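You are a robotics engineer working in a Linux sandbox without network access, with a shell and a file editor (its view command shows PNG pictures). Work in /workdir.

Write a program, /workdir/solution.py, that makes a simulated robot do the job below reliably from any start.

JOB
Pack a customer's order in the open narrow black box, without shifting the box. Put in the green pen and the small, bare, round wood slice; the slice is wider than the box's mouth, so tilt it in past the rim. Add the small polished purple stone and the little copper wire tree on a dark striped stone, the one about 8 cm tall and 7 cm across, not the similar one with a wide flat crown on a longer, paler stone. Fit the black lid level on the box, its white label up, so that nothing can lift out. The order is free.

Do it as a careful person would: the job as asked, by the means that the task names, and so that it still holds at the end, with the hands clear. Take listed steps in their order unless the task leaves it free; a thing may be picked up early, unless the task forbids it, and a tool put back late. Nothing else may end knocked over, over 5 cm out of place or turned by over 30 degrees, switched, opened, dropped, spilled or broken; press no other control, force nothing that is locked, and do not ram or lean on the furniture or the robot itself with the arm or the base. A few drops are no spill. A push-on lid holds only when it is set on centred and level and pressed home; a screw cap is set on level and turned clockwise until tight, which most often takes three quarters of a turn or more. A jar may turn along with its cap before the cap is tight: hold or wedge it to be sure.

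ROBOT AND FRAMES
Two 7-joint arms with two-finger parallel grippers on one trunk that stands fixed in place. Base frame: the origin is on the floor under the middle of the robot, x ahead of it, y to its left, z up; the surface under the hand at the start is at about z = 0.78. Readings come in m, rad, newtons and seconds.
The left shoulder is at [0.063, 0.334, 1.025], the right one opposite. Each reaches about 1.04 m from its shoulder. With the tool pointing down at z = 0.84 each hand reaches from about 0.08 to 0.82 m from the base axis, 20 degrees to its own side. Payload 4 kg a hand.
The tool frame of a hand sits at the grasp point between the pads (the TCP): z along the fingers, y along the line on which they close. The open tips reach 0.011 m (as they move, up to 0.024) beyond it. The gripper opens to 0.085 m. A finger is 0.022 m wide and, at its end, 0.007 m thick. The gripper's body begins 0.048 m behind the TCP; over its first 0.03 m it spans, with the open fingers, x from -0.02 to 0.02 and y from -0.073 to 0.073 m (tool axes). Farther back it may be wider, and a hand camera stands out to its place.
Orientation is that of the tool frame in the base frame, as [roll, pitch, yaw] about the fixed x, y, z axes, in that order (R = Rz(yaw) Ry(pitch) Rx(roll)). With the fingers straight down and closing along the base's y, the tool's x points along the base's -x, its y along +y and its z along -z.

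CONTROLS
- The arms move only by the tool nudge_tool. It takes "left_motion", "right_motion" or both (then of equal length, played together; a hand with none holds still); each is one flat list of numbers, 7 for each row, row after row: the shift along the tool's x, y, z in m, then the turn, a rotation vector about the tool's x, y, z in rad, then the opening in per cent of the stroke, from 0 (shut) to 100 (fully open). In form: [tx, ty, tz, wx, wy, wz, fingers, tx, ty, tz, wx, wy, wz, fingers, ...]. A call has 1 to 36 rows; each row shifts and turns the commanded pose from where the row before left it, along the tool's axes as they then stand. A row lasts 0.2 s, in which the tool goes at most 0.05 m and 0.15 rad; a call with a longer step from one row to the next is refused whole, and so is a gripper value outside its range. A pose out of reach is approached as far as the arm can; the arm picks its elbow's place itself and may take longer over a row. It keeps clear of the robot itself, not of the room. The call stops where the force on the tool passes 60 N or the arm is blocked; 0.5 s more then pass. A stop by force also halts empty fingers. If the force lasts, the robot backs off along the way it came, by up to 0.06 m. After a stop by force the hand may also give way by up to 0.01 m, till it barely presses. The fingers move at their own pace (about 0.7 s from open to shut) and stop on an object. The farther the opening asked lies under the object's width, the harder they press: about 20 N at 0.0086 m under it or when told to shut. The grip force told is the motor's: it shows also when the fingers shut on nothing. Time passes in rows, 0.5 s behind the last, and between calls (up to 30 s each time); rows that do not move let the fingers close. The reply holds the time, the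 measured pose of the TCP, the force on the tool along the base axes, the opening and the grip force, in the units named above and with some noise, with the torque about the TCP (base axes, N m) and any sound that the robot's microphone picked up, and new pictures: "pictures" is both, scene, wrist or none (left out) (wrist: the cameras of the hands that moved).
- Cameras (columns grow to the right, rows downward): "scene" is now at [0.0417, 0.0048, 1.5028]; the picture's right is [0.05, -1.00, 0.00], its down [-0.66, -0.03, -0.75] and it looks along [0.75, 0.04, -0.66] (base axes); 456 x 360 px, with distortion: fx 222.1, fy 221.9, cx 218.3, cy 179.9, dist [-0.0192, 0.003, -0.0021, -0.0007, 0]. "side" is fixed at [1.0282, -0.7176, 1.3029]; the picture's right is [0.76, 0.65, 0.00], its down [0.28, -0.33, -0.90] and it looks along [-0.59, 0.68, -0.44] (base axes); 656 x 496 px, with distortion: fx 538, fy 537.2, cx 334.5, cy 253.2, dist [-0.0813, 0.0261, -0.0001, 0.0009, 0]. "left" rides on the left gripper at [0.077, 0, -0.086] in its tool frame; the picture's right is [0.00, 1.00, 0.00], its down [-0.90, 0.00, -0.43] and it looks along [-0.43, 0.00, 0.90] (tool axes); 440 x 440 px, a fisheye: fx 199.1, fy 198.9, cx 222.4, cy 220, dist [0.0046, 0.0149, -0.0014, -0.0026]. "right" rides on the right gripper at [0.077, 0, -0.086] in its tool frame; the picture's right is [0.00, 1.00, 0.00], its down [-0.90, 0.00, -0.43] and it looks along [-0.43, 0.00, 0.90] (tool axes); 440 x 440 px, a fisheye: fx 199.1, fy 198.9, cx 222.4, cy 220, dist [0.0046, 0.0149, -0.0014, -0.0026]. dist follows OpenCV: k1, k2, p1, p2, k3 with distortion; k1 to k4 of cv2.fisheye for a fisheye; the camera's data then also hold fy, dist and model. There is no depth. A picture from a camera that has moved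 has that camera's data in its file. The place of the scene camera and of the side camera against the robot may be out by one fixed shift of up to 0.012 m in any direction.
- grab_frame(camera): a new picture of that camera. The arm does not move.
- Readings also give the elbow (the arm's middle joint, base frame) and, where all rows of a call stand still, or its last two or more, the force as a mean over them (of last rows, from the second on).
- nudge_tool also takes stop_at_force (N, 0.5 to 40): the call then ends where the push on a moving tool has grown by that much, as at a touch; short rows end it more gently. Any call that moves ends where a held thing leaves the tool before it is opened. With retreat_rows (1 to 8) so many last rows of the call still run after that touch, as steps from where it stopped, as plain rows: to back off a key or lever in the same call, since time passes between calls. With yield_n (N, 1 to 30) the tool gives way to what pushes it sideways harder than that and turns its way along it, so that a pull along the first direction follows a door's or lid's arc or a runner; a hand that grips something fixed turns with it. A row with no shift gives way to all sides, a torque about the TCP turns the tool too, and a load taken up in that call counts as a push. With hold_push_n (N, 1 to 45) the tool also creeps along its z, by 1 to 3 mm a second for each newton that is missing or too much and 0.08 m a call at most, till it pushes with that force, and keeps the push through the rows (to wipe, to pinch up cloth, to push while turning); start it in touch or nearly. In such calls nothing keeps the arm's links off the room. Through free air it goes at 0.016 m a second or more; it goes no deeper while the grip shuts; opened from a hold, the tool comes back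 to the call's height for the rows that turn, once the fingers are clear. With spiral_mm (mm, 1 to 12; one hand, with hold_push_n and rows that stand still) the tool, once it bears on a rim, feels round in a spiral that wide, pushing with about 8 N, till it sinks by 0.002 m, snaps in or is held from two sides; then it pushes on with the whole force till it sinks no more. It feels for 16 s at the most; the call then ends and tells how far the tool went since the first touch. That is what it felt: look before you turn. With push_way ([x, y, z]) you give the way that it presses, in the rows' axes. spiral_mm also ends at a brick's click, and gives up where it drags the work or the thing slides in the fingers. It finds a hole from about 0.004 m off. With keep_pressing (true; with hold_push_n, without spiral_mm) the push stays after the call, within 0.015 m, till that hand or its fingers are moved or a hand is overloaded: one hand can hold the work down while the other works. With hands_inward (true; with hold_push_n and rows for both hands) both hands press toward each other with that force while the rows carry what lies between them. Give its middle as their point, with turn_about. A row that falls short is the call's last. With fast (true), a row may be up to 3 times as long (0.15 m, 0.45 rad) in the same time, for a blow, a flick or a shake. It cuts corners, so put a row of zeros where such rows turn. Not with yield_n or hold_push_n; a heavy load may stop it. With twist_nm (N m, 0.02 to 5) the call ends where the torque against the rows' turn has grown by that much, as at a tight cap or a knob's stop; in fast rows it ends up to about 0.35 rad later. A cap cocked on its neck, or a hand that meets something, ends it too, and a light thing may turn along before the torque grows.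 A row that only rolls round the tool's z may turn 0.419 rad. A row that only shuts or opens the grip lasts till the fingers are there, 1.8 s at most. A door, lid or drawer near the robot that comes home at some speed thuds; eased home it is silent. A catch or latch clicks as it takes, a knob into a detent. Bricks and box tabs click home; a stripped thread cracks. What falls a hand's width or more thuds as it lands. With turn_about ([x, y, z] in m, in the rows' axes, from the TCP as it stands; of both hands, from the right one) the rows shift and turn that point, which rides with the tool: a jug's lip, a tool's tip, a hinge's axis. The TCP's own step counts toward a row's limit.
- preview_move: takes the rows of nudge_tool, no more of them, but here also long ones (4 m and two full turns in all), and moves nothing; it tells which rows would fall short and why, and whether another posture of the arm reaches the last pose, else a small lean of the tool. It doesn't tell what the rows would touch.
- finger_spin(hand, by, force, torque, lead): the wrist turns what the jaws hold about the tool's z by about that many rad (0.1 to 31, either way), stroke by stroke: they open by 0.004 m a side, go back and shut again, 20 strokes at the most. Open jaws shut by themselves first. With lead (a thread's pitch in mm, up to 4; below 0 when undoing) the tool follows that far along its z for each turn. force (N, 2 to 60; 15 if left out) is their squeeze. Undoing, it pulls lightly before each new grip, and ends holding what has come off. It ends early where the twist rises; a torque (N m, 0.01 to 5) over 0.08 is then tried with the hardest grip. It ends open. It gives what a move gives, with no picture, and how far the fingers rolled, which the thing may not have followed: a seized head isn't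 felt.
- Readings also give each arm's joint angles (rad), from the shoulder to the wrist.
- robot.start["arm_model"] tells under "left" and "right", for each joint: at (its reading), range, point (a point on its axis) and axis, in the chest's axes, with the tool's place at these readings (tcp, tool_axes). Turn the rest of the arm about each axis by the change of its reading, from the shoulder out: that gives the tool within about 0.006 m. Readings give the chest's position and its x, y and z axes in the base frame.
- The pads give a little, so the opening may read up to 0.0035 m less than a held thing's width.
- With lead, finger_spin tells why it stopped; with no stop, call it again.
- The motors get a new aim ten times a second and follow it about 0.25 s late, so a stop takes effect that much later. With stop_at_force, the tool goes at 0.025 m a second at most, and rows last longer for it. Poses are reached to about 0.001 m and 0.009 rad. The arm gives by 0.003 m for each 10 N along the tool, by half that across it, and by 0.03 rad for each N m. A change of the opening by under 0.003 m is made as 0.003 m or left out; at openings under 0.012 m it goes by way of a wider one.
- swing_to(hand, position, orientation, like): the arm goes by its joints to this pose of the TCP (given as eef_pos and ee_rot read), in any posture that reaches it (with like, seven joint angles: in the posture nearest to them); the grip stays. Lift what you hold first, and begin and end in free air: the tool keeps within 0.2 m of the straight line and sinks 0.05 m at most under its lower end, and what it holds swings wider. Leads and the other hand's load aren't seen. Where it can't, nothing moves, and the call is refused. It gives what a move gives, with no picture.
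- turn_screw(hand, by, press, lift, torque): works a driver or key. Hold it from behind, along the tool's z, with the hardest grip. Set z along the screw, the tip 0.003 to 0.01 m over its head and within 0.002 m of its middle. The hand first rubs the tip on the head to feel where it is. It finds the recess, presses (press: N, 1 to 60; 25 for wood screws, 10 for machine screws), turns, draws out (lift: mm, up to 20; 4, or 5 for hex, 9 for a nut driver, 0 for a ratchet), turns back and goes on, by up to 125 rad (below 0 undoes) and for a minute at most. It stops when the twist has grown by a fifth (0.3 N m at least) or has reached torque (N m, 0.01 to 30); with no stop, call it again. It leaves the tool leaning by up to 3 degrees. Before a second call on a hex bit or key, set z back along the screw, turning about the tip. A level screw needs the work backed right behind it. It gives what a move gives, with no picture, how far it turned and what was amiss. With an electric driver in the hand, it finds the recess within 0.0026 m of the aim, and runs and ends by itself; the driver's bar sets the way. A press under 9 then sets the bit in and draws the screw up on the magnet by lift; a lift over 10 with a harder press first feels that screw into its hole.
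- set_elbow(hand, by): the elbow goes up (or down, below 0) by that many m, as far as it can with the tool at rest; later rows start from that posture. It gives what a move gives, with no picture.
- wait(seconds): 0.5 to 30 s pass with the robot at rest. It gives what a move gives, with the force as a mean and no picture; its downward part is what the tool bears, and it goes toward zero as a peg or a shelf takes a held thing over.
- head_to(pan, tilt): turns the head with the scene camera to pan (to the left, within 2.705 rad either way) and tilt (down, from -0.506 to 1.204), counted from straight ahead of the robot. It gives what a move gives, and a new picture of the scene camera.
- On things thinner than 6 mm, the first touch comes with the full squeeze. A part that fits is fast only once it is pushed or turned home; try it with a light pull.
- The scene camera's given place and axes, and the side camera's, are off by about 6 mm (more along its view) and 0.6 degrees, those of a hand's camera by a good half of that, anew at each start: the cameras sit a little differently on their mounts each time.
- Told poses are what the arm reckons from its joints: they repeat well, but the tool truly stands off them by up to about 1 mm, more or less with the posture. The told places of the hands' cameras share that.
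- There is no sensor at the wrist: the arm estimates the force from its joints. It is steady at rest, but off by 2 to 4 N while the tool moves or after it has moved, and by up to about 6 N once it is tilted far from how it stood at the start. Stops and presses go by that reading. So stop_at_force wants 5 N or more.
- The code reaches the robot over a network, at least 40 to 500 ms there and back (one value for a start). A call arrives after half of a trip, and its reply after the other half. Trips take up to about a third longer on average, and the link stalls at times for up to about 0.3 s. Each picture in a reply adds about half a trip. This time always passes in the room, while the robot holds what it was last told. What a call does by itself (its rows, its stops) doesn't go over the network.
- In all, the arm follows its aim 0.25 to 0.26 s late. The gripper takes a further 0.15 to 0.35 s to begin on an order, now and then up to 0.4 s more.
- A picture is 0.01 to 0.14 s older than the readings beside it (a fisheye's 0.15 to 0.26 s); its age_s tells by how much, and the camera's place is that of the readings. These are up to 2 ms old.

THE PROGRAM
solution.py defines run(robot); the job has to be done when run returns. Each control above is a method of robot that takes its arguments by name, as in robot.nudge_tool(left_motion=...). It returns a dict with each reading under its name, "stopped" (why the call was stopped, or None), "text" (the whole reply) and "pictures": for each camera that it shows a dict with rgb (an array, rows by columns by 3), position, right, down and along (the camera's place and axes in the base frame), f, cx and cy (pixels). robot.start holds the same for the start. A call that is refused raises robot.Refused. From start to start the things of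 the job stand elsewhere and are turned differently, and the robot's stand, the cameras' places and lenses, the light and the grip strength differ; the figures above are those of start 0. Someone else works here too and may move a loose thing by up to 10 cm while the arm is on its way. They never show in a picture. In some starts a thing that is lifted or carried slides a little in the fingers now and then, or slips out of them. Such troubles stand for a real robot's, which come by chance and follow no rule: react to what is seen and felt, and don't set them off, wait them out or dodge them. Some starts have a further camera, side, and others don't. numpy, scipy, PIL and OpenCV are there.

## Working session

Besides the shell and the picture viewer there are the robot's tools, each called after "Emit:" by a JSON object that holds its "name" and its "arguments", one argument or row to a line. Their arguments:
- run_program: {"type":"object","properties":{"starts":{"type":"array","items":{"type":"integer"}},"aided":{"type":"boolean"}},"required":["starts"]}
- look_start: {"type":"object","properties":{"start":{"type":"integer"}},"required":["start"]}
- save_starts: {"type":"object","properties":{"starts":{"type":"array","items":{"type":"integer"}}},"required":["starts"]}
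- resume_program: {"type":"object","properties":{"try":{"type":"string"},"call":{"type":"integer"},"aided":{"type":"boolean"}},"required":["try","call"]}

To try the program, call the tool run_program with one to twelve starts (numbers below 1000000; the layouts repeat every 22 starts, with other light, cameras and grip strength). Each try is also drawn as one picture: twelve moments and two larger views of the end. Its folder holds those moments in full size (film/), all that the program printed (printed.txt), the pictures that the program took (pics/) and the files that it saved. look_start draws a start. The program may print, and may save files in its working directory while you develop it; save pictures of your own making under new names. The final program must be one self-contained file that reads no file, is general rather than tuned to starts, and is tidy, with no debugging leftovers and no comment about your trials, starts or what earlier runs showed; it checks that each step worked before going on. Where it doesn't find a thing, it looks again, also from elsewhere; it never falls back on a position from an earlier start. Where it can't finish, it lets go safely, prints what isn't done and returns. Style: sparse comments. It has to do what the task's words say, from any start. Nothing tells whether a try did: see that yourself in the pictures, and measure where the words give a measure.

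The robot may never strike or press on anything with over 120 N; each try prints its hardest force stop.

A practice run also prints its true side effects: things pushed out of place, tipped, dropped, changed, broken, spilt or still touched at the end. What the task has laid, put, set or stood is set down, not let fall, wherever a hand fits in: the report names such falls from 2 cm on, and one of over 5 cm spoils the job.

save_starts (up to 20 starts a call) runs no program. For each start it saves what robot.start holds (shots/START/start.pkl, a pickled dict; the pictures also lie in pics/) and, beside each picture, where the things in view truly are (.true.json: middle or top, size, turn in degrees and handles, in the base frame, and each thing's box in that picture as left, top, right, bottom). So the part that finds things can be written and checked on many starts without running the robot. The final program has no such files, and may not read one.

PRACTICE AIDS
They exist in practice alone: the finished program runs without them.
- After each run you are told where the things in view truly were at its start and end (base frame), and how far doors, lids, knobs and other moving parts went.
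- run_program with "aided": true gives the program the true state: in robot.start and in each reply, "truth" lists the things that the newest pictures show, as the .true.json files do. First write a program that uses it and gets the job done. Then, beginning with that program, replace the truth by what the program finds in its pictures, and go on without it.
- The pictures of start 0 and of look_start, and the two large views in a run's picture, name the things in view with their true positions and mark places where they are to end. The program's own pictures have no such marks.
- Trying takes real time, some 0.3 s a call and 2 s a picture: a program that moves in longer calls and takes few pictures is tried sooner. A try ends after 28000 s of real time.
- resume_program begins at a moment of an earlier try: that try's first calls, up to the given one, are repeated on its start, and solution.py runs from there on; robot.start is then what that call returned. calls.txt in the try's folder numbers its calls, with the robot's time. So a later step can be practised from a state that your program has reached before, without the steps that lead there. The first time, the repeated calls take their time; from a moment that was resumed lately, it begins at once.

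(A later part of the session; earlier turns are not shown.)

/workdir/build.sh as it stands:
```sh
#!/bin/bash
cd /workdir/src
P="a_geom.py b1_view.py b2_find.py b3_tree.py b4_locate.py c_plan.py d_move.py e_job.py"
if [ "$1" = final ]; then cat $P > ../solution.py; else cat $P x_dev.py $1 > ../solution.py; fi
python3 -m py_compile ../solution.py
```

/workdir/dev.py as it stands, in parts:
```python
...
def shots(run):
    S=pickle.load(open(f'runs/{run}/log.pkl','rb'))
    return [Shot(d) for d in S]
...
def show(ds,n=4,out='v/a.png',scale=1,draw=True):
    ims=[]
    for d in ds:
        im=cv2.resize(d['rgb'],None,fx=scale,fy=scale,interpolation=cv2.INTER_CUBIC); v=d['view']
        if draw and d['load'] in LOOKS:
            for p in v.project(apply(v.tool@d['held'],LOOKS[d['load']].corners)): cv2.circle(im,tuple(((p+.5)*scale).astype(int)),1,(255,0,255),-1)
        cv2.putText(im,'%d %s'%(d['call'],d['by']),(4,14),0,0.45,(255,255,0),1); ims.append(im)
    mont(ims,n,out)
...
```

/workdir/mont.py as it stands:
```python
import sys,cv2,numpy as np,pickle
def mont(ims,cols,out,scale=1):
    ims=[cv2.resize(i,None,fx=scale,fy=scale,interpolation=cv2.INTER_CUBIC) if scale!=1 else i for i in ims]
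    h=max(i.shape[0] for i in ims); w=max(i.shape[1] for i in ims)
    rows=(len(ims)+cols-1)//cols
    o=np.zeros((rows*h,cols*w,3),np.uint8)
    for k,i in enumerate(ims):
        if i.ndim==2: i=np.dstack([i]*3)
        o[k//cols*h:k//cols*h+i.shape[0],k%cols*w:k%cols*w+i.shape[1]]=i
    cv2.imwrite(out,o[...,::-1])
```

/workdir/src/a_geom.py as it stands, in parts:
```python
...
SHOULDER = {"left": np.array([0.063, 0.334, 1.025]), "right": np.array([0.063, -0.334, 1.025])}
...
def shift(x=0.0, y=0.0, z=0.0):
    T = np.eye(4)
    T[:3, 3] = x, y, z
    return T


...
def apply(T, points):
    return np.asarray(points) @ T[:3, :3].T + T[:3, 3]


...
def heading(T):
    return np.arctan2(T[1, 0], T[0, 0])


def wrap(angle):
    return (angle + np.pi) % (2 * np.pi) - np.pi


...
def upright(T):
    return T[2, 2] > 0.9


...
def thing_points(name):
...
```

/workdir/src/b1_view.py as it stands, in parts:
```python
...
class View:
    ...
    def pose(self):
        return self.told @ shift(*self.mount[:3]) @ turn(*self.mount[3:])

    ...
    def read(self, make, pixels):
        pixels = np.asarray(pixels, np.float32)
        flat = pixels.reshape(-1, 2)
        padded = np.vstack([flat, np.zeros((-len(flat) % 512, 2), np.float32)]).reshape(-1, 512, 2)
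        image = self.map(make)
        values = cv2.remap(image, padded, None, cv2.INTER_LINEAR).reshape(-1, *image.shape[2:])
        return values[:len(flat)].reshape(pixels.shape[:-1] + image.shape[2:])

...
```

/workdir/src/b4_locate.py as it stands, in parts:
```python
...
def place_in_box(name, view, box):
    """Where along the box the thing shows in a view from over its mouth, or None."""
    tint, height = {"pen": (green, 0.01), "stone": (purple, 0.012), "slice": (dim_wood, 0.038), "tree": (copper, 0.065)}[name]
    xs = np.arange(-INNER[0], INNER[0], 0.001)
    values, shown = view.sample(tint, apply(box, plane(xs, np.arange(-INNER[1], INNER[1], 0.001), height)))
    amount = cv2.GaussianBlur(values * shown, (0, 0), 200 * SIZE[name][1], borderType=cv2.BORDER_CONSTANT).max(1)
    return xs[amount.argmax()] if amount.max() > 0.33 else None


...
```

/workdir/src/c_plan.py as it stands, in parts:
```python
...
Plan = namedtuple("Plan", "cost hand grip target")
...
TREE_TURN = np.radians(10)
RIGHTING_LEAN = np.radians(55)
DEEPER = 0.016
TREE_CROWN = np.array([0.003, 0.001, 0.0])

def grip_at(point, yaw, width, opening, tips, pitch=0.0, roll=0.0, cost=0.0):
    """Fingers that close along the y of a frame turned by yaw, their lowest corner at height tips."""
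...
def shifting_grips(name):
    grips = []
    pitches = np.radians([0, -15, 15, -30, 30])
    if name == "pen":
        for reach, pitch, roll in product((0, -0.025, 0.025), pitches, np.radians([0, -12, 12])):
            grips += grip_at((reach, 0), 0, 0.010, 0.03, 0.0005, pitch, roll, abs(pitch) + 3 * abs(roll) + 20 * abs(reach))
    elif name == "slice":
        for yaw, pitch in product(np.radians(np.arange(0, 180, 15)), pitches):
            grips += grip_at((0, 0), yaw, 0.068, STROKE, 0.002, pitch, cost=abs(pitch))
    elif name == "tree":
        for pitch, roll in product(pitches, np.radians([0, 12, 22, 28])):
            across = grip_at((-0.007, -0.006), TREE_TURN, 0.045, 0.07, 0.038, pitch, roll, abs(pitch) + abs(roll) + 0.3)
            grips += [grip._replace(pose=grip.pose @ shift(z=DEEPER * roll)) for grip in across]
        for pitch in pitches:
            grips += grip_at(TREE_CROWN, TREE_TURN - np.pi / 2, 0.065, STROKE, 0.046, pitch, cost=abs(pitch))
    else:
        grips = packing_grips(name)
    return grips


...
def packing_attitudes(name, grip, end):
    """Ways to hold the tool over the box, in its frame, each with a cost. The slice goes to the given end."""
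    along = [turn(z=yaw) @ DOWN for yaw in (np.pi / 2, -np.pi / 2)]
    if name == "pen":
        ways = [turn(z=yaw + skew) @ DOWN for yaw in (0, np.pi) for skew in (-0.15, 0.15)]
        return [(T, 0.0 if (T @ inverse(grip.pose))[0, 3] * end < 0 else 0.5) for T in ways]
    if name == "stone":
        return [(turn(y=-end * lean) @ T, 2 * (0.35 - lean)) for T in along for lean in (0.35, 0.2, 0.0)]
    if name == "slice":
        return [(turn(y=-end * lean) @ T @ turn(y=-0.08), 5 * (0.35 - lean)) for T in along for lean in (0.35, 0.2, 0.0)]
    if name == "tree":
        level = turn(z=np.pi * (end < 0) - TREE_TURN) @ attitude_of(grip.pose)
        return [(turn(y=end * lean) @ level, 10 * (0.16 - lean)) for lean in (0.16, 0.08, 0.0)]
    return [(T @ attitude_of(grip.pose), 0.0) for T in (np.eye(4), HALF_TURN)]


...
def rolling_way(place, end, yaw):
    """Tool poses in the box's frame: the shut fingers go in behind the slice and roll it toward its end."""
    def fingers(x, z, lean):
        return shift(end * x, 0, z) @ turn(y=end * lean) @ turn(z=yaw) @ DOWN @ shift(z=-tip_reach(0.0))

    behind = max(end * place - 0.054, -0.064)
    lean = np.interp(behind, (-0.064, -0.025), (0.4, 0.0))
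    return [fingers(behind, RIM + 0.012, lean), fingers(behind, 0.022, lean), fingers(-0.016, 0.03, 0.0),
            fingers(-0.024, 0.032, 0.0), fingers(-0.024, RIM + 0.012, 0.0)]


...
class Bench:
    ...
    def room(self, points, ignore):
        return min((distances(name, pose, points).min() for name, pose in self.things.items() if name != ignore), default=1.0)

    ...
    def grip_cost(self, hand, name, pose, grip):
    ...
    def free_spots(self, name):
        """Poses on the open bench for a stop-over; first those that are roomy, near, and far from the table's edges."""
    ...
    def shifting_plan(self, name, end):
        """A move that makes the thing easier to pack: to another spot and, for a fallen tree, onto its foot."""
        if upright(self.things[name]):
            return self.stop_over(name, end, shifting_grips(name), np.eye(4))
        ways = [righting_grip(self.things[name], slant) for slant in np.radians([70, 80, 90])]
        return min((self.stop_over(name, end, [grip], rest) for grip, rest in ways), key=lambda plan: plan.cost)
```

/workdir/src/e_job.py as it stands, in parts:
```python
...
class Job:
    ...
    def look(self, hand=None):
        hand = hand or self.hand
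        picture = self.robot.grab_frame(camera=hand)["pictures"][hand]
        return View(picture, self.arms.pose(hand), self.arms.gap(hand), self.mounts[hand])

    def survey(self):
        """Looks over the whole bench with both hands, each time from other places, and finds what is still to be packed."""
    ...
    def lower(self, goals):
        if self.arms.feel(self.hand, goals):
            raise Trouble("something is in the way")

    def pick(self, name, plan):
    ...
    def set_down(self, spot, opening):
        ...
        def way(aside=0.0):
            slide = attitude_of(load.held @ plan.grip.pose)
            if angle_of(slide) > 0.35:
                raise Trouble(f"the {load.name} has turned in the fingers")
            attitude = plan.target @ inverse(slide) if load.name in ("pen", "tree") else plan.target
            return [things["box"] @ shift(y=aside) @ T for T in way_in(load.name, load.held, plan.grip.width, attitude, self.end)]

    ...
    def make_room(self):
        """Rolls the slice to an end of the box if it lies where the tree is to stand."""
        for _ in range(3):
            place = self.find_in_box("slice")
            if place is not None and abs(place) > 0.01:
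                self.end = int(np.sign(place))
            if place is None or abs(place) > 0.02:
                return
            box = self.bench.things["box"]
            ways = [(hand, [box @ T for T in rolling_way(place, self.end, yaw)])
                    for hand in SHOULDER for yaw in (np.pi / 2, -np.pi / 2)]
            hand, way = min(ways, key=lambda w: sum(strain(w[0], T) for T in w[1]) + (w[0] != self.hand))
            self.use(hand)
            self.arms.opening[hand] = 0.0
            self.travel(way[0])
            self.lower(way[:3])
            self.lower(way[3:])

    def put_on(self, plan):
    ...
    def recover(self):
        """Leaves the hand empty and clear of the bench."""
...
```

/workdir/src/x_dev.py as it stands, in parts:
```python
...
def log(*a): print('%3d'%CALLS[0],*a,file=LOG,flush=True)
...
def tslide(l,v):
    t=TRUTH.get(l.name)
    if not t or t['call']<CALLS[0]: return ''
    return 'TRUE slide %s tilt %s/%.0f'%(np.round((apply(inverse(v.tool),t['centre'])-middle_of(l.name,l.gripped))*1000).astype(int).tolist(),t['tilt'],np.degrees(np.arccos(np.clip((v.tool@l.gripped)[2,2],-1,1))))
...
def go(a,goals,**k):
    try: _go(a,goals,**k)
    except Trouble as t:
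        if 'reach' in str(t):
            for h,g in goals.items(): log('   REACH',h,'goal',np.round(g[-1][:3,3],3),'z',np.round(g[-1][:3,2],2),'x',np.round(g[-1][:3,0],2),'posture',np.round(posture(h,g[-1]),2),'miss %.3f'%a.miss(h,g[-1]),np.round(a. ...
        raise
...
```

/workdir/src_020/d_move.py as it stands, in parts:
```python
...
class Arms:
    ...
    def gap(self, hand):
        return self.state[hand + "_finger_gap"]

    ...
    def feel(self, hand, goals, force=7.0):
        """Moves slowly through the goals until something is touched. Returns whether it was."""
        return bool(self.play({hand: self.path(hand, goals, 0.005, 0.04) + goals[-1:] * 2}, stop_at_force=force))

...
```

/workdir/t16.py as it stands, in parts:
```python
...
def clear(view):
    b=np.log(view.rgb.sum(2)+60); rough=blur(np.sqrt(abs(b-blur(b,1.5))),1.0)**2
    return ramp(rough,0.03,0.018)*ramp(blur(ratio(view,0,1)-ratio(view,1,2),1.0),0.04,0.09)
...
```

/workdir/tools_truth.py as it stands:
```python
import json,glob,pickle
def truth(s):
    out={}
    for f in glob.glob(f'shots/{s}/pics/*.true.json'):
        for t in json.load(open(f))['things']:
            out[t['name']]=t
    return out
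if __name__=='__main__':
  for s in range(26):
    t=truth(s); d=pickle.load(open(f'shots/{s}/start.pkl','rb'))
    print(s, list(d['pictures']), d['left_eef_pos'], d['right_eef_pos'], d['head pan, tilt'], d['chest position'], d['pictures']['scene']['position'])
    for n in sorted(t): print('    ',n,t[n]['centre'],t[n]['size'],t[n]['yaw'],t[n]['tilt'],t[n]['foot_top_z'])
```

```bash
cd /workdir && python3 - <<'E'
def sub(f,a,b):
    s=open('src/'+f).read(); assert s.count(a)==1,(f,a,s.count(a)); open('src/'+f,'w').write(s.replace(a,b))
sub('b4_locate.py','amount.max() > 0.33','amount.max() > 0.5')
sub('c_plan.py','for lean in (0.16, 0.08, 0.0)]','for lean in (0.16, 0.08)]')
sub('c_plan.py','(-0.064, -0.025), (0.4, 0.0))','(-0.064, -0.02), (0.44, 0.03))')
sub('e_job.py','''            self.lower(way[:3])
            self.lower(way[3:])
''','''            blocked = self.arms.feel(hand, way[:3])
            self.arms.feel(hand, way[:1] if blocked else way[3:], force=25.0)
''')
E
cat > src/x_grip.py <<'E'

def _run(robot):
    j=Job(robot); j.survey(); b=j.bench; a=j.arms
    spots=[s for s in b.free_spots('tree') if abs(wrap(heading(s)+np.pi/2))<0.01 and s[0,3]>0.57]
    spots.sort(key=lambda s:-min(b.room(apply(s,thing_points('tree')),'tree'),0.12)+0.1*abs(s[1,3]))
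    S=spots[0]; log('spot',S[:2,3])
    def G(roll,deep,pitch=0):
        return [g._replace(pose=g.pose@shift(z=deep)) for g in grip_at((-0.007,-0.006),TREE_TURN,0.045,0.07,0.038,np.radians(pitch),np.radians(roll))]
    def plan(grips):
        return min((Plan(b.grip_cost(h,'tree',b.things['tree'],g)+b.grip_cost(h,'tree',S,g),h,g,S) for h in SHOULDER for g in grips),key=lambda p:p.cost)
    for roll,deep in [(None,0)]+[(28,0),(28,.004),(28,.008),(28,.012),(22,0),(22,.006),(22,.01),(12,0),(12,.004),(0,0)]*2:
        try:
            if j.upset: j.recover()
            if j.stale: j.survey()
            if not upright(b.things['tree']):
                p=b.shifting_plan('tree',1); log('RIGHT',p.cost); j.pick('tree',p); j.set_down(p.target,p.grip.opening); j.look(); log('AFTER',TRUTH['tree']['tilt']); j.stale=True; continue
            p=plan(shifting_grips('tree') if roll is None else G(roll,deep))
            if p.cost==np.inf: p=plan(shifting_grips('tree')); roll='any'
            b.tries.clear(); j.pick('tree',p); g0=a.gap(j.hand); f0=a.state[j.hand+'_gripper_force']; F=a.state[j.hand+'_wrist_force']
            T=shift(z=0.03)@a.pose(j.hand); a.go({j.hand:[T]},step=0.02); v=j.look(); r=tslide(j.load,v)
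            a.go({j.hand:[shift(y=0.05)@T,shift(y=-0.05)@T,shift(x=-0.04)@T,T]},step=0.045); v=j.look()
            log('GRIP',roll,deep,'gap',g0,a.gap(j.hand),'f',f0,a.state[j.hand+'_gripper_force'],'F',F,r,'|',tslide(j.load,v))
            j.set_down(S,0.07)
        except Trouble as e:
            log('!!',roll,deep,e); j.upset=True; j.stale=not isinstance(e,Moved)
E
./build.sh x_grip.py
```

```text
(no output)
```

Emit:
{"name": "run_program", "arguments": {
  "starts": [2,3,9],
  "aided": true
}}

```text
start 2: the program ran to its end; ended at 644 s after 386 calls; force stops 0; side effects: none; picture: runs/021_start2/film.png
truly, at the start (base frame, m): pen middle [0.434, -0.027, 0.785], turned 31.0 degrees; black packing box middle [0.55, 0.05, 0.828], turned 0.0 degrees; small wood slice middle [0.639, -0.023, 0.787], turned -75.0 degrees; little copper tree middle [0.666, 0.094, 0.82], turned -141.0 degrees; tumbled amethyst middle [0.454, -0.404, 0.787], turned -37.0 degrees; black packing box lid middle [0.458, 0.254, 0.794], turned 9.0 degrees; trailing bead plant middle [0.753, 0.253, 0.837], turned -90.0 degrees
truly, at the end (base frame, m): pen middle [0.434, -0.027, 0.785], turned 31.0 degrees; black packing box middle [0.55, 0.05, 0.828], turned 0.0 degrees; small wood slice middle [0.639, -0.023, 0.787], turned -75.0 degrees; little copper tree middle [0.622, -0.238, 0.82], turned -91.0 degrees; tumbled amethyst middle [0.454, -0.404, 0.787], turned -37.0 degrees; black packing box lid middle [0.458, 0.254, 0.794], turned 9.0 degrees; bead lavender pot middle [0.757, -0.277, 0.833], turned -90.0 degrees; amber chip tree middle [0.794, -0.219, 0.862], turned -90.0 degrees; garnet chip tree middle [0.762, -0.141, 0.821], turned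 -90.0 degrees; jade carving middle [0.77, -0.358, 0.854], turned -90.0 degrees; white pitted pebble middle [0.768, -0.359, 0.822], turned -90.0 degrees; coiled wire willow middle [0.797, -0.379, 0.903], turned -90.0 degrees; black chip tree middle [0.826, -0.087, 0.838], turned -90.0 degrees; small bead plant middle [0.742, -0.036, 0.815], turned -90.0 degrees; crooked copper tree middle [0.862, -0.162, 0.845], turned -90.0 degrees; blue crystal tree middle [0.878, -0.279, 0.846], turned -90.0 degrees

start 3: the program ran to its end; ended at 1118 s after 537 calls; force stops 0; side effects: tree umbrella was pushed out of place; plant cascade was pushed out of place; picture: runs/021_start3/film.png
truly, at the start (base frame, m): pen middle [0.515, -0.043, 0.785], turned -60.0 degrees; black packing box middle [0.576, 0.098, 0.828], turned -100.0 degrees; small wood slice middle [0.51, -0.216, 0.787], turned -12.0 degrees; little copper tree middle [0.811, 0.096, 0.82], turned -90.0 degrees; tumbled amethyst middle [0.602, -0.047, 0.787], turned 119.0 degrees; black packing box lid middle [0.575, 0.358, 0.794], turned 32.0 degrees
truly, at the end (base frame, m): pen middle [0.515, -0.043, 0.785], turned -60.0 degrees; black packing box middle [0.576, 0.098, 0.828], turned -100.0 degrees; small wood slice middle [0.51, -0.216, 0.787], turned -12.0 degrees; little copper tree middle [0.702, -0.197, 0.82], turned -91.0 degrees; tumbled amethyst middle [0.602, -0.047, 0.787], turned 119.0 degrees; black packing box lid middle [0.575, 0.358, 0.794], turned 32.0 degrees; bead lavender pot middle [0.807, -0.227, 0.833], turned -90.0 degrees; amber chip tree middle [0.844, -0.169, 0.862], turned -90.0 degrees; garnet chip tree middle [0.812, -0.092, 0.821], turned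 -90.0 degrees; white pitted pebble middle [0.818, -0.309, 0.822], turned -90.0 degrees; coiled wire willow middle [0.847, -0.329, 0.903], turned -90.0 degrees; black chip tree middle [0.876, -0.037, 0.838], turned -90.0 degrees; small bead plant middle [0.791, 0.009, 0.815], turned -87.0 degrees; crooked copper tree middle [0.912, -0.112, 0.845], turned -90.0 degrees; blue crystal tree middle [0.928, -0.229, 0.846], turned -90.0 degrees; brown chip sapling middle [0.943, -0.151, 0.814], turned -90.0 degrees

start 9: the program ran to its end; ended at 288 s after 129 calls; force stops 0; side effects: none; picture: runs/021_start9/film.png
truly, at the start (base frame, m): pen middle [0.5, -0.108, 0.785], turned 49.0 degrees; black packing box middle [0.425, 0.083, 0.828], turned 22.0 degrees; small wood slice middle [0.588, -0.238, 0.787], turned 170.0 degrees; little copper tree middle [0.602, 0.028, 0.82], turned 119.0 degrees; tumbled amethyst middle [0.481, -0.334, 0.787], turned -42.0 degrees; black packing box lid middle [0.559, 0.438, 0.794], turned -104.0 degrees
truly, at the end (base frame, m): pen middle [0.5, -0.108, 0.785], turned 49.0 degrees; black packing box middle [0.425, 0.083, 0.828], turned 22.0 degrees; small wood slice middle [0.588, -0.238, 0.787], turned 170.0 degrees; little copper tree middle [0.51, 0.099, 0.801], turned -127.0 degrees; tumbled amethyst middle [0.481, -0.334, 0.787], turned -42.0 degrees; black packing box lid middle [0.559, 0.438, 0.794], turned -104.0 degrees
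CRASH
```

```bash
cd /workdir && for d in runs/021_*; do echo == $d; grep -E "GRIP|!!|RIGHT|AFTER|spot|Error|stop:" $d/log.txt | cut -c1-190; done
```

```text
== runs/021_start2
 29 spot [ 0.622 -0.24 ]
 40 GRIP None 0 gap 0.0452 0.0452 f 16.9 16.3 F [0.1, -1.9, 1.6] TRUE slide [0, 0, 0] tilt 0/0 | TRUE slide [0, 0, -1] tilt 0/0
 57 GRIP any 0 gap 0.0652 0.0652 f 20.6 20.7 F [-0.8, -2.1, 1.6] TRUE slide [0, 0, 0] tilt 0/0 | TRUE slide [1, -1, 0] tilt 0/0
 74 GRIP any 0.004 gap 0.0652 0.0652 f 16.8 16.7 F [-0.8, -1.4, 1.4] TRUE slide [0, 0, 0] tilt 0/0 | TRUE slide [-1, 0, -1] tilt 0/0
 91 GRIP any 0.008 gap 0.0652 0.0652 f 20.8 20.8 F [0.0, -1.8, 1.7] TRUE slide [-1, 0, 0] tilt 0/0 | TRUE slide [0, -1, 0] tilt 0/0
108 GRIP any 0.012 gap 0.0656 0.0656 f 20.9 20.9 F [-1.2, -2.2, 1.7] TRUE slide [-1, 0, 0] tilt 0/0 | TRUE slide [-1, 0, -1] tilt 0/0
125 GRIP 22 0 gap 0.044 0.044 f 20.0 20.6 F [-0.7, -2.6, 0.3] TRUE slide [1, -2, 0] tilt 0/0 | TRUE slide [1, -2, -1] tilt 0/0
142 GRIP 22 0.006 gap 0.0436 0.0436 f 16.5 17.0 F [-1.2, -2.1, 0.8] TRUE slide [1, -2, -1] tilt 0/0 | TRUE slide [2, -2, 0] tilt 0/0
159 GRIP 22 0.01 gap 0.0436 0.0436 f 17.5 16.5 F [-1.1, -1.8, 2.5] TRUE slide [2, -2, -1] tilt 0/0 | TRUE slide [2, -2, 0] tilt 0/0
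176 GRIP 12 0 gap 0.0452 0.0452 f 20.9 20.6 F [0.5, -0.9, 0.8] TRUE slide [2, -1, -1] tilt 0/0 | TRUE slide [2, -2, -1] tilt 0/0
193 GRIP 12 0.004 gap 0.0452 0.0452 f 17.4 16.9 F [1.2, -2.1, 1.0] TRUE slide [2, -2, -1] tilt 0/0 | TRUE slide [1, -1, -1] tilt 0/0
210 GRIP 0 0 gap 0.0448 0.0448 f 16.4 17.3 F [1.3, -2.3, 1.1] TRUE slide [0, 0, 0] tilt 0/0 | TRUE slide [1, 0, 0] tilt 0/0
227 GRIP any 0 gap 0.0656 0.0656 f 20.9 21.2 F [-0.4, -0.8, 1.0] TRUE slide [0, 0, 1] tilt 0/0 | TRUE slide [0, -1, 0] tilt 0/0
244 GRIP any 0.004 gap 0.0652 0.0652 f 16.5 17.2 F [0.4, -0.9, 0.2] TRUE slide [-2, 0, 0] tilt 0/0 | TRUE slide [-1, -1, 0] tilt 0/0
261 GRIP any 0.008 gap 0.0652 0.0652 f 21.1 20.1 F [0.1, -4.0, 0.6] TRUE slide [0, -1, 0] tilt 0/0 | TRUE slide [0, -1, 0] tilt 0/0
278 GRIP any 0.012 gap 0.0652 0.0652 f 20.7 20.7 F [0.3, -1.6, 1.7] TRUE slide [0, -1, -1] tilt 1/0 | TRUE slide [0, -1, 0] tilt 1/0
295 GRIP 22 0 gap 0.044 0.044 f 16.6 16.1 F [-0.4, -0.8, 1.1] TRUE slide [2, -2, -1] tilt 0/0 | TRUE slide [2, -1, -1] tilt 0/0
312 GRIP 22 0.006 gap 0.0436 0.0436 f 16.8 16.6 F [-0.3, -1.7, 2.2] TRUE slide [2, -2, 0] tilt 0/0 | TRUE slide [2, -2, 0] tilt 0/0
329 GRIP 22 0.01 gap 0.0436 0.0436 f 20.4 20.8 F [-0.5, -1.0, 4.5] TRUE slide [1, -2, 0] tilt 0/0 | TRUE slide [2, -2, 0] tilt 0/0
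346 GRIP 12 0 gap 0.0452 0.0452 f 21.2 20.6 F [0.4, -1.5, 2.3] TRUE slide [1, -2, 0] tilt 1/0 | TRUE slide [0, -2, 1] tilt 1/0
363 GRIP 12 0.004 gap 0.0452 0.0452 f 16.7 16.7 F [0.8, -1.7, 2.3] TRUE slide [1, -2, -1] tilt 0/0 | TRUE slide [1, -2, 0] tilt 0/0
380 GRIP 0 0 gap 0.0448 0.0448 f 16.7 16.5 F [0.3, -1.7, 3.4] TRUE slide [1, 1, 0] tilt 0/0 | TRUE slide [1, 1, 0] tilt 0/0
== runs/021_start3
 28 spot [ 0.702 -0.2  ]
 39    stop: stopped in row 5 (left hand): the held thing left the tool; the commanded pose is now the measured one
 39 !! None 0 stopped in row 5 (left hand): the held thing left the tool; the commanded pose is now the measured one
 77    stop: stopped in row 2 (left hand): the held thing left the tool; the commanded pose is now the measured one
 82 GRIP any 0 gap 0.0425 0.042 f 33.6 23.1 F [-2.6, 0.4, 1.1] TRUE slide [0, 0, 0] tilt 1/0 | TRUE slide [-1, 1, 0] tilt 2/0
 99    stop: stopped in row 1 (right hand): the held thing left the tool; the commanded pose is now the measured one
 99 !! 28 0.004 stopped in row 1 (right hand): the held thing left the tool; the commanded pose is now the measured one
137    stop: stopped in row 2 (right hand): the held thing left the tool; the commanded pose is now the measured one
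142 GRIP 28 0.008 gap 0.0425 0.0425 f 28.1 27.6 F [2.3, 2.6, -0.3] TRUE slide [-3, 1, 0] tilt 1/0 | TRUE slide [-3, 1, 0] tilt 1/0
156    stop: stopped in row 5 (right hand): the held thing left the tool; the commanded pose is now the measured one
156 !! 28 0.012 stopped in row 5 (right hand): the held thing left the tool; the commanded pose is now the measured one
198 GRIP 22 0 gap 0.0439 0.0439 f 16.6 16.8 F [0.3, 1.2, -0.1] TRUE slide [2, -2, -1] tilt 0/0 | TRUE slide [3, -2, -1] tilt 0/0
206 !! 22 0.006 the tree has moved
219 GRIP 22 0.01 gap 0.0437 0.0437 f 17.0 17.0 F [1.4, 1.7, 0.8] TRUE slide [3, -2, -1] tilt 0/0 | TRUE slide [3, -1, -1] tilt 0/0
236 GRIP 12 0 gap 0.0451 0.0449 f 17.9 18.2 F [0.5, 0.5, -0.8] TRUE slide [3, -1, 1] tilt 0/0 | TRUE slide [3, -2, 3] tilt 4/0
253 GRIP 12 0.004 gap 0.0451 0.0451 f 17.7 17.2 F [0.0, 1.0, 2.9] TRUE slide [2, -1, 1] tilt 0/0 | TRUE slide [3, -1, 0] tilt 0/0
270 GRIP 0 0 gap 0.0449 0.0449 f 17.2 17.4 F [1.6, 1.6, 0.1] TRUE slide [-3, -1, 0] tilt 0/0 | TRUE slide [-3, 0, 0] tilt 1/0
284    stop: stopped in row 5 (right hand): the held thing left the tool; the commanded pose is now the measured one
284 !! 28 0 stopped in row 5 (right hand): the held thing left the tool; the commanded pose is now the measured one
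324    stop: stopped in row 1 (right hand): the held thing left the tool; the commanded pose is now the measured one
324 !! 28 0.004 stopped in row 1 (right hand): the held thing left the tool; the commanded pose is now the measured one
363    stop: stopped in row 1 (right hand): the held thing left the tool; the commanded pose is now the measured one
363 !! 28 0.008 stopped in row 1 (right hand): the held thing left the tool; the commanded pose is now the measured one
404    stop: stopped in row 8 (right hand): the held thing left the tool; the commanded pose is now the measured one
404 !! 28 0.012 stopped in row 8 (right hand): the held thing left the tool; the commanded pose is now the measured one
446 GRIP 22 0 gap 0.0439 0.0439 f 17.1 16.8 F [1.0, 1.1, 0.8] TRUE slide [3, -3, -1] tilt 0/0 | TRUE slide [3, -2, 0] tilt 0/0
463 GRIP 22 0.006 gap 0.0437 0.0437 f 18.6 18.6 F [0.8, 1.2, 1.9] TRUE slide [2, -2, -1] tilt 0/0 | TRUE slide [1, -2, 0] tilt 0/0
480 GRIP 22 0.01 gap 0.0437 0.0437 f 17.5 17.0 F [1.2, -0.6, 1.9] TRUE slide [3, -2, 0] tilt 0/0 | TRUE slide [2, -2, 0] tilt 0/0
497 GRIP 12 0 gap 0.0451 0.0451 f 20.7 20.7 F [1.1, 1.0, -0.1] TRUE slide [1, -1, 1] tilt 0/0 | TRUE slide [2, -1, 0] tilt 0/0
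514 GRIP 12 0.004 gap 0.0451 0.0451 f 18.2 18.6 F [0.4, 0.1, 1.6] TRUE slide [3, -1, 1] tilt 0/0 | TRUE slide [3, -2, 1] tilt 0/0
531 GRIP 0 0 gap 0.0449 0.0449 f 17.7 17.4 F [-0.1, -0.6, 2.3] TRUE slide [2, 0, 1] tilt 0/0 | TRUE slide [2, 0, 1] tilt 0/0
== runs/021_start9
 29 spot [0.65 0.04]
 40 GRIP None 0 gap 0.0656 0.0656 f 19.7 18.9 F [2.1, -0.4, -0.8] TRUE slide [1, 0, 1] tilt 0/0 | TRUE slide [0, 0, 0] tilt 0/0
 54    stop: stopped in row 3 (left hand): the held thing left the tool; the commanded pose is now the measured one
 54 !! 28 0 stopped in row 3 (left hand): the held thing left the tool; the commanded pose is now the measured one
 96 GRIP 28 0.004 gap 0.0424 0.0424 f 38.4 38.1 F [1.4, 1.5, 1.4] TRUE slide [0, -1, 0] tilt 0/0 | TRUE slide [-1, -1, 0] tilt 0/0
 98    stop: stopped in row 3 (right hand): the held thing left the tool; the commanded pose is now the measured one
 98 !! 28 0.004 stopped in row 3 (right hand): the held thing left the tool; the commanded pose is now the measured one
129 RIGHT inf
    p=b.shifting_plan('tree',1); log('RIGHT',p.cost); j.pick('tree',p); j.set_down(p.target,p.grip.opening); j.look(); log('AFTER',TRUTH['tree']['tilt']); j.stale=True; continue
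TypeError: 'NoneType' object is not subscriptable
```

```bash
cd /workdir && sed -n '29,41p;69,84p' runs/021_start3/trace.txt | cut -c1-150; cat > t29.py <<'E'
from dev import *
S=shots('021_start3')
ds=[d for d in S if d['by']!='survey' and d['call']<100][:8]
show(ds,4)
E
python3 t29.py
```

```text
 29 nudge t64.4 l rows 28 f85.2 pos [0.8036, 0.1059, 0.9775] gap 0.0852 grip 0.1 F [-1.2, 1.0, 0.7] q [0.03, 0.9, -0.59, 0.95, 0.52, 0.86, 1.0]
 30 set_e t66.2 left pos [0.8038, 0.1059, 0.9781] q [0.141, 0.846, -0.284, 0.955, 0.19, 0.813, 1.169] left hand out of reach, approached as far as the
 31 grab_ t0.0
 32 nudge t71.5 l rows 20 f70.0 pos [0.8009, 0.1049, 0.8879] gap 0.0703 grip 0.1 F [-0.9, 1.8, 3.0] q [0.18, 0.92, -0.22, 1.11, 0.22, 0.59, 1.06]
 33 grab_ t0.0
 34 nudge t74.8 l rows 10 f70.0 pos [0.801, 0.105, 0.8507] gap 0.0703 grip 0.0 F [-0.1, 1.6, 1.2] q [0.2, 0.96, -0.18, 1.14, 0.23, 0.51, 1.02]
 35 nudge t76.5 l rows 4 f70.0 pos [0.8007, 0.1057, 0.8434] gap 0.0703 grip 0.0 F [-0.1, 0.5, 1.0] q [0.19, 0.96, -0.19, 1.15, 0.23, 0.49, 1.03]
 36 nudge t78.1 l rows 2 f41.0 pos [0.8008, 0.1057, 0.8439] gap 0.0425 grip 36.7 F [-0.1, 0.5, 1.2] q [0.19, 0.96, -0.19, 1.15, 0.23, 0.49, 1.03]
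 37 nudge t79.9 l rows 5 f41.0 pos [0.8011, 0.1051, 0.8738] gap 0.0425 grip 35.8 F [-2.2, 0.5, -1.8] q [0.19, 0.93, -0.2, 1.13, 0.23, 0.56, 1.03]
 38 grab_ t0.0
 39 nudge t82.2 l rows 11 f41.0 pos [0.801, 0.0637, 0.8745] gap 0.0415 grip 0.1 F [-0.5, 1.3, 1.5] q [0.29, 0.95, -0.13, 1.06, 0.2, 0.59, 0.99] stoppe
 40 nudge t83.8 l rows 2 f53.5 pos [0.8005, 0.0637, 0.8748] gap 0.0535 grip 0.0 F [0.6, 0.6, 1.4] q [0.29, 0.95, -0.14, 1.07, 0.2, 0.58, 0.99]
 41 nudge t86.3 l rows 8 f53.5 pos [0.8007, 0.0635, 0.9712] gap 0.0535 grip 0.0 F [0.1, 0.6, 1.4] q [0.28, 0.86, -0.17, 0.92, 0.19, 0.81, 1.02]
 69 grab_ t0.0
 70 nudge t138.4 l rows 26 f85.2 pos [0.3599, 0.68, 1.0004] gap 0.0852 grip 0.2 F [-0.7, -0.2, 0.0] q [-0.59, 0.41, 0.4, 1.51, -0.16, 1.26, 0.16] r ro
 71 nudge t148.3 l rows 27 f85.2 pos [0.791, 0.1299, 0.9579] gap 0.0852 grip 0.1 F [-1.4, 0.2, 0.9] q [0.16, 0.8, -0.2, 1.1, 0.18, 0.7, 1.05]
 72 grab_ t0.0
 73 nudge t152.9 l rows 16 f70.0 pos [0.7877, 0.1292, 0.8888] gap 0.0703 grip 0.1 F [-0.1, 0.7, 2.5] q [0.21, 0.86, -0.12, 1.21, 0.17, 0.53, 1.0]
 74 grab_ t0.0
 75 nudge t156.4 l rows 11 f70.0 pos [0.7876, 0.1296, 0.8516] gap 0.0703 grip 0.0 F [-0.2, 0.9, 2.1] q [0.23, 0.9, -0.09, 1.25, 0.18, 0.44, 0.96]
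 76 nudge t158.0 l rows 4 f70.0 pos [0.7871, 0.1298, 0.8436] gap 0.0703 grip 0.0 F [-1.7, 1.4, 2.0] q [0.23, 0.91, -0.08, 1.25, 0.18, 0.43, 0.96]
 77 nudge t160.7 l rows 2 f41.0 pos [0.7876, 0.1299, 0.8433] gap 0.0425 grip 5.2 F [-2.3, 0.4, 1.0] q [0.23, 0.92, -0.09, 1.24, 0.18, 0.44, 0.96] stop
 78 nudge t162.3 l rows 2 f36.0 pos [0.7875, 0.1299, 0.8434] gap 0.0425 grip 33.6 F [-2.6, 0.4, 1.1] q [0.23, 0.92, -0.09, 1.24, 0.18, 0.44, 0.96]
 79 nudge t164.2 l rows 5 f36.0 pos [0.7876, 0.1301, 0.8731] gap 0.0425 grip 34.7 F [-0.2, 1.5, -1.8] q [0.22, 0.88, -0.1, 1.22, 0.18, 0.51, 0.97]
 80 grab_ t0.0
 81 nudge t167.7 l rows 11 f36.0 pos [0.7872, 0.1296, 0.8738] gap 0.0420 grip 23.1 F [-0.9, 1.3, -0.7] q [0.22, 0.87, -0.11, 1.23, 0.19, 0.5, 0.96]
 82 grab_ t0.0
 83 nudge t172.6 l rows 18 f36.0 pos [0.6471, 0.0882, 0.9524] gap 0.0420 grip 22.8 F [-0.4, 0.5, 0.1] q [0.42, 0.53, -0.02, 1.62, 0.24, 0.47, 0.74]
 84 nudge t174.2 l rows 4 f36.0 pos [0.6473, 0.0882, 0.9528] gap 0.0420 grip 22.6 F [-0.4, 0.4, 0.0] q [0.42, 0.53, -0.02, 1.61, 0.24, 0.47, 0.74]
```

View /workdir/v/a.png

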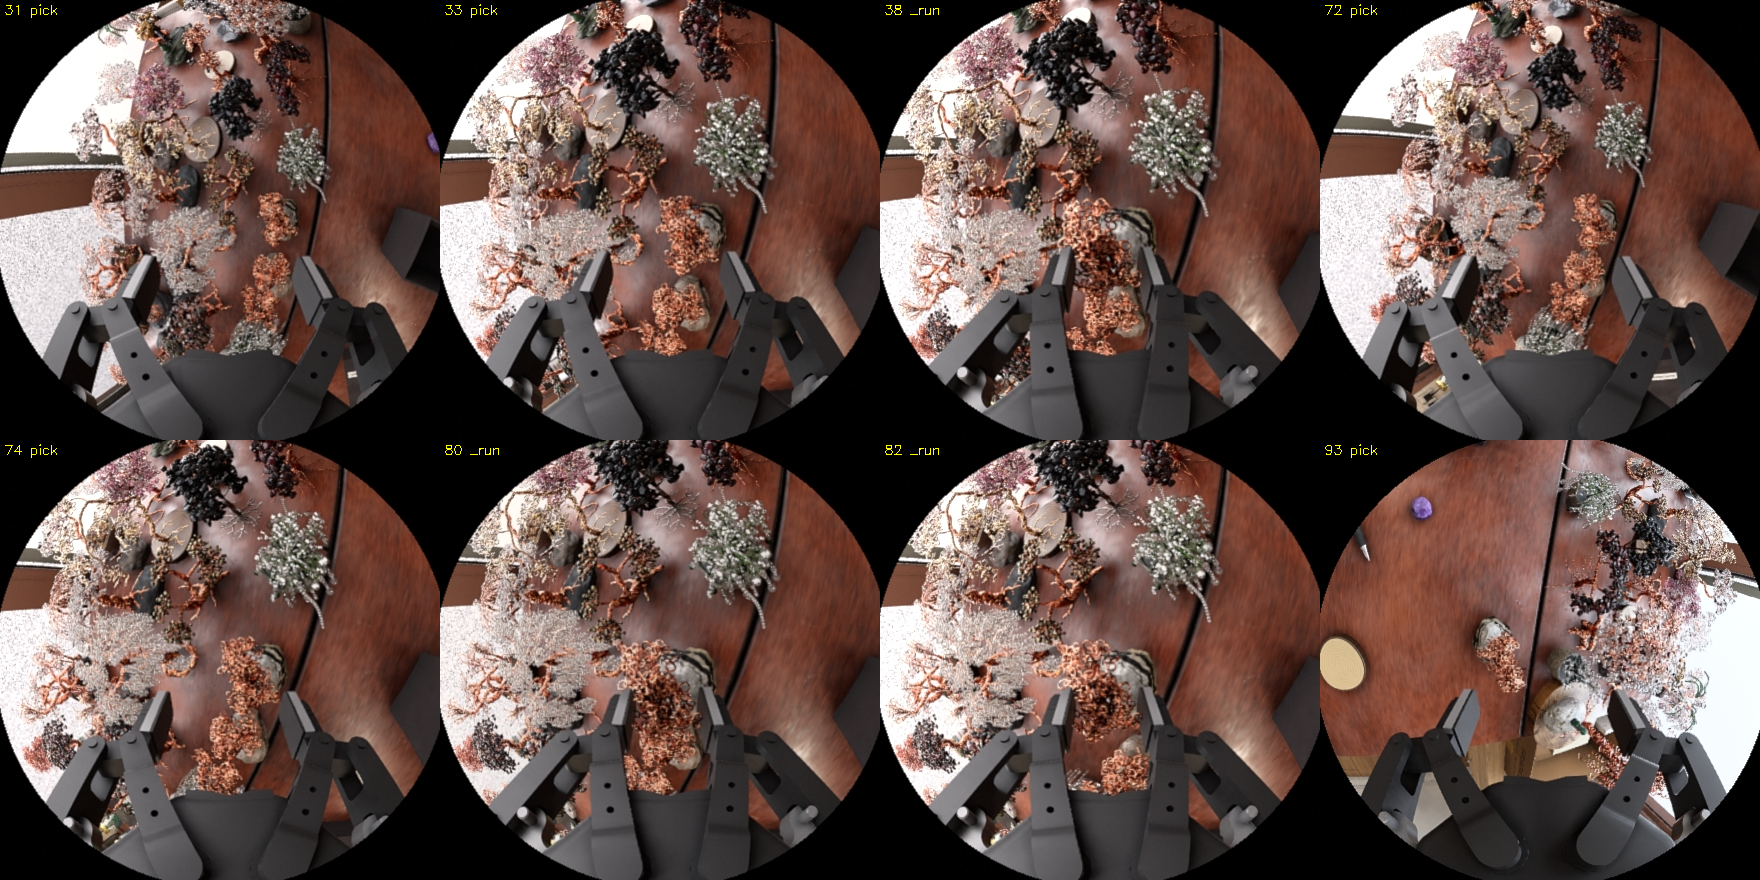

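```bash
cd /workdir && python3 - <<'E'
def sub(f,a,b):
    s=open('src/'+f).read(); assert s.count(a)==1,(f,a,s.count(a)); open('src/'+f,'w').write(s.replace(a,b))
sub('c_plan.py','np.radians([0, 12, 22, 28])','np.radians([0, 12, 21])')
sub('c_plan.py','''            across = grip_at((-0.007, -0.006), TREE_TURN, 0.045, 0.07, 0.038, pitch, roll, abs(pitch) + abs(roll) + 0.3)
            grips += [grip._replace(pose=grip.pose @ shift(z=DEEPER * roll)) for grip in across]
''','''            grips += grip_at((-0.007, -0.006), TREE_TURN, 0.045, 0.07, 0.036, pitch, roll, abs(pitch) + abs(roll) + 0.3)
''')
sub('c_plan.py','DEEPER = 0.016\n','')
E
./build.sh
```

```text
(no output)
```

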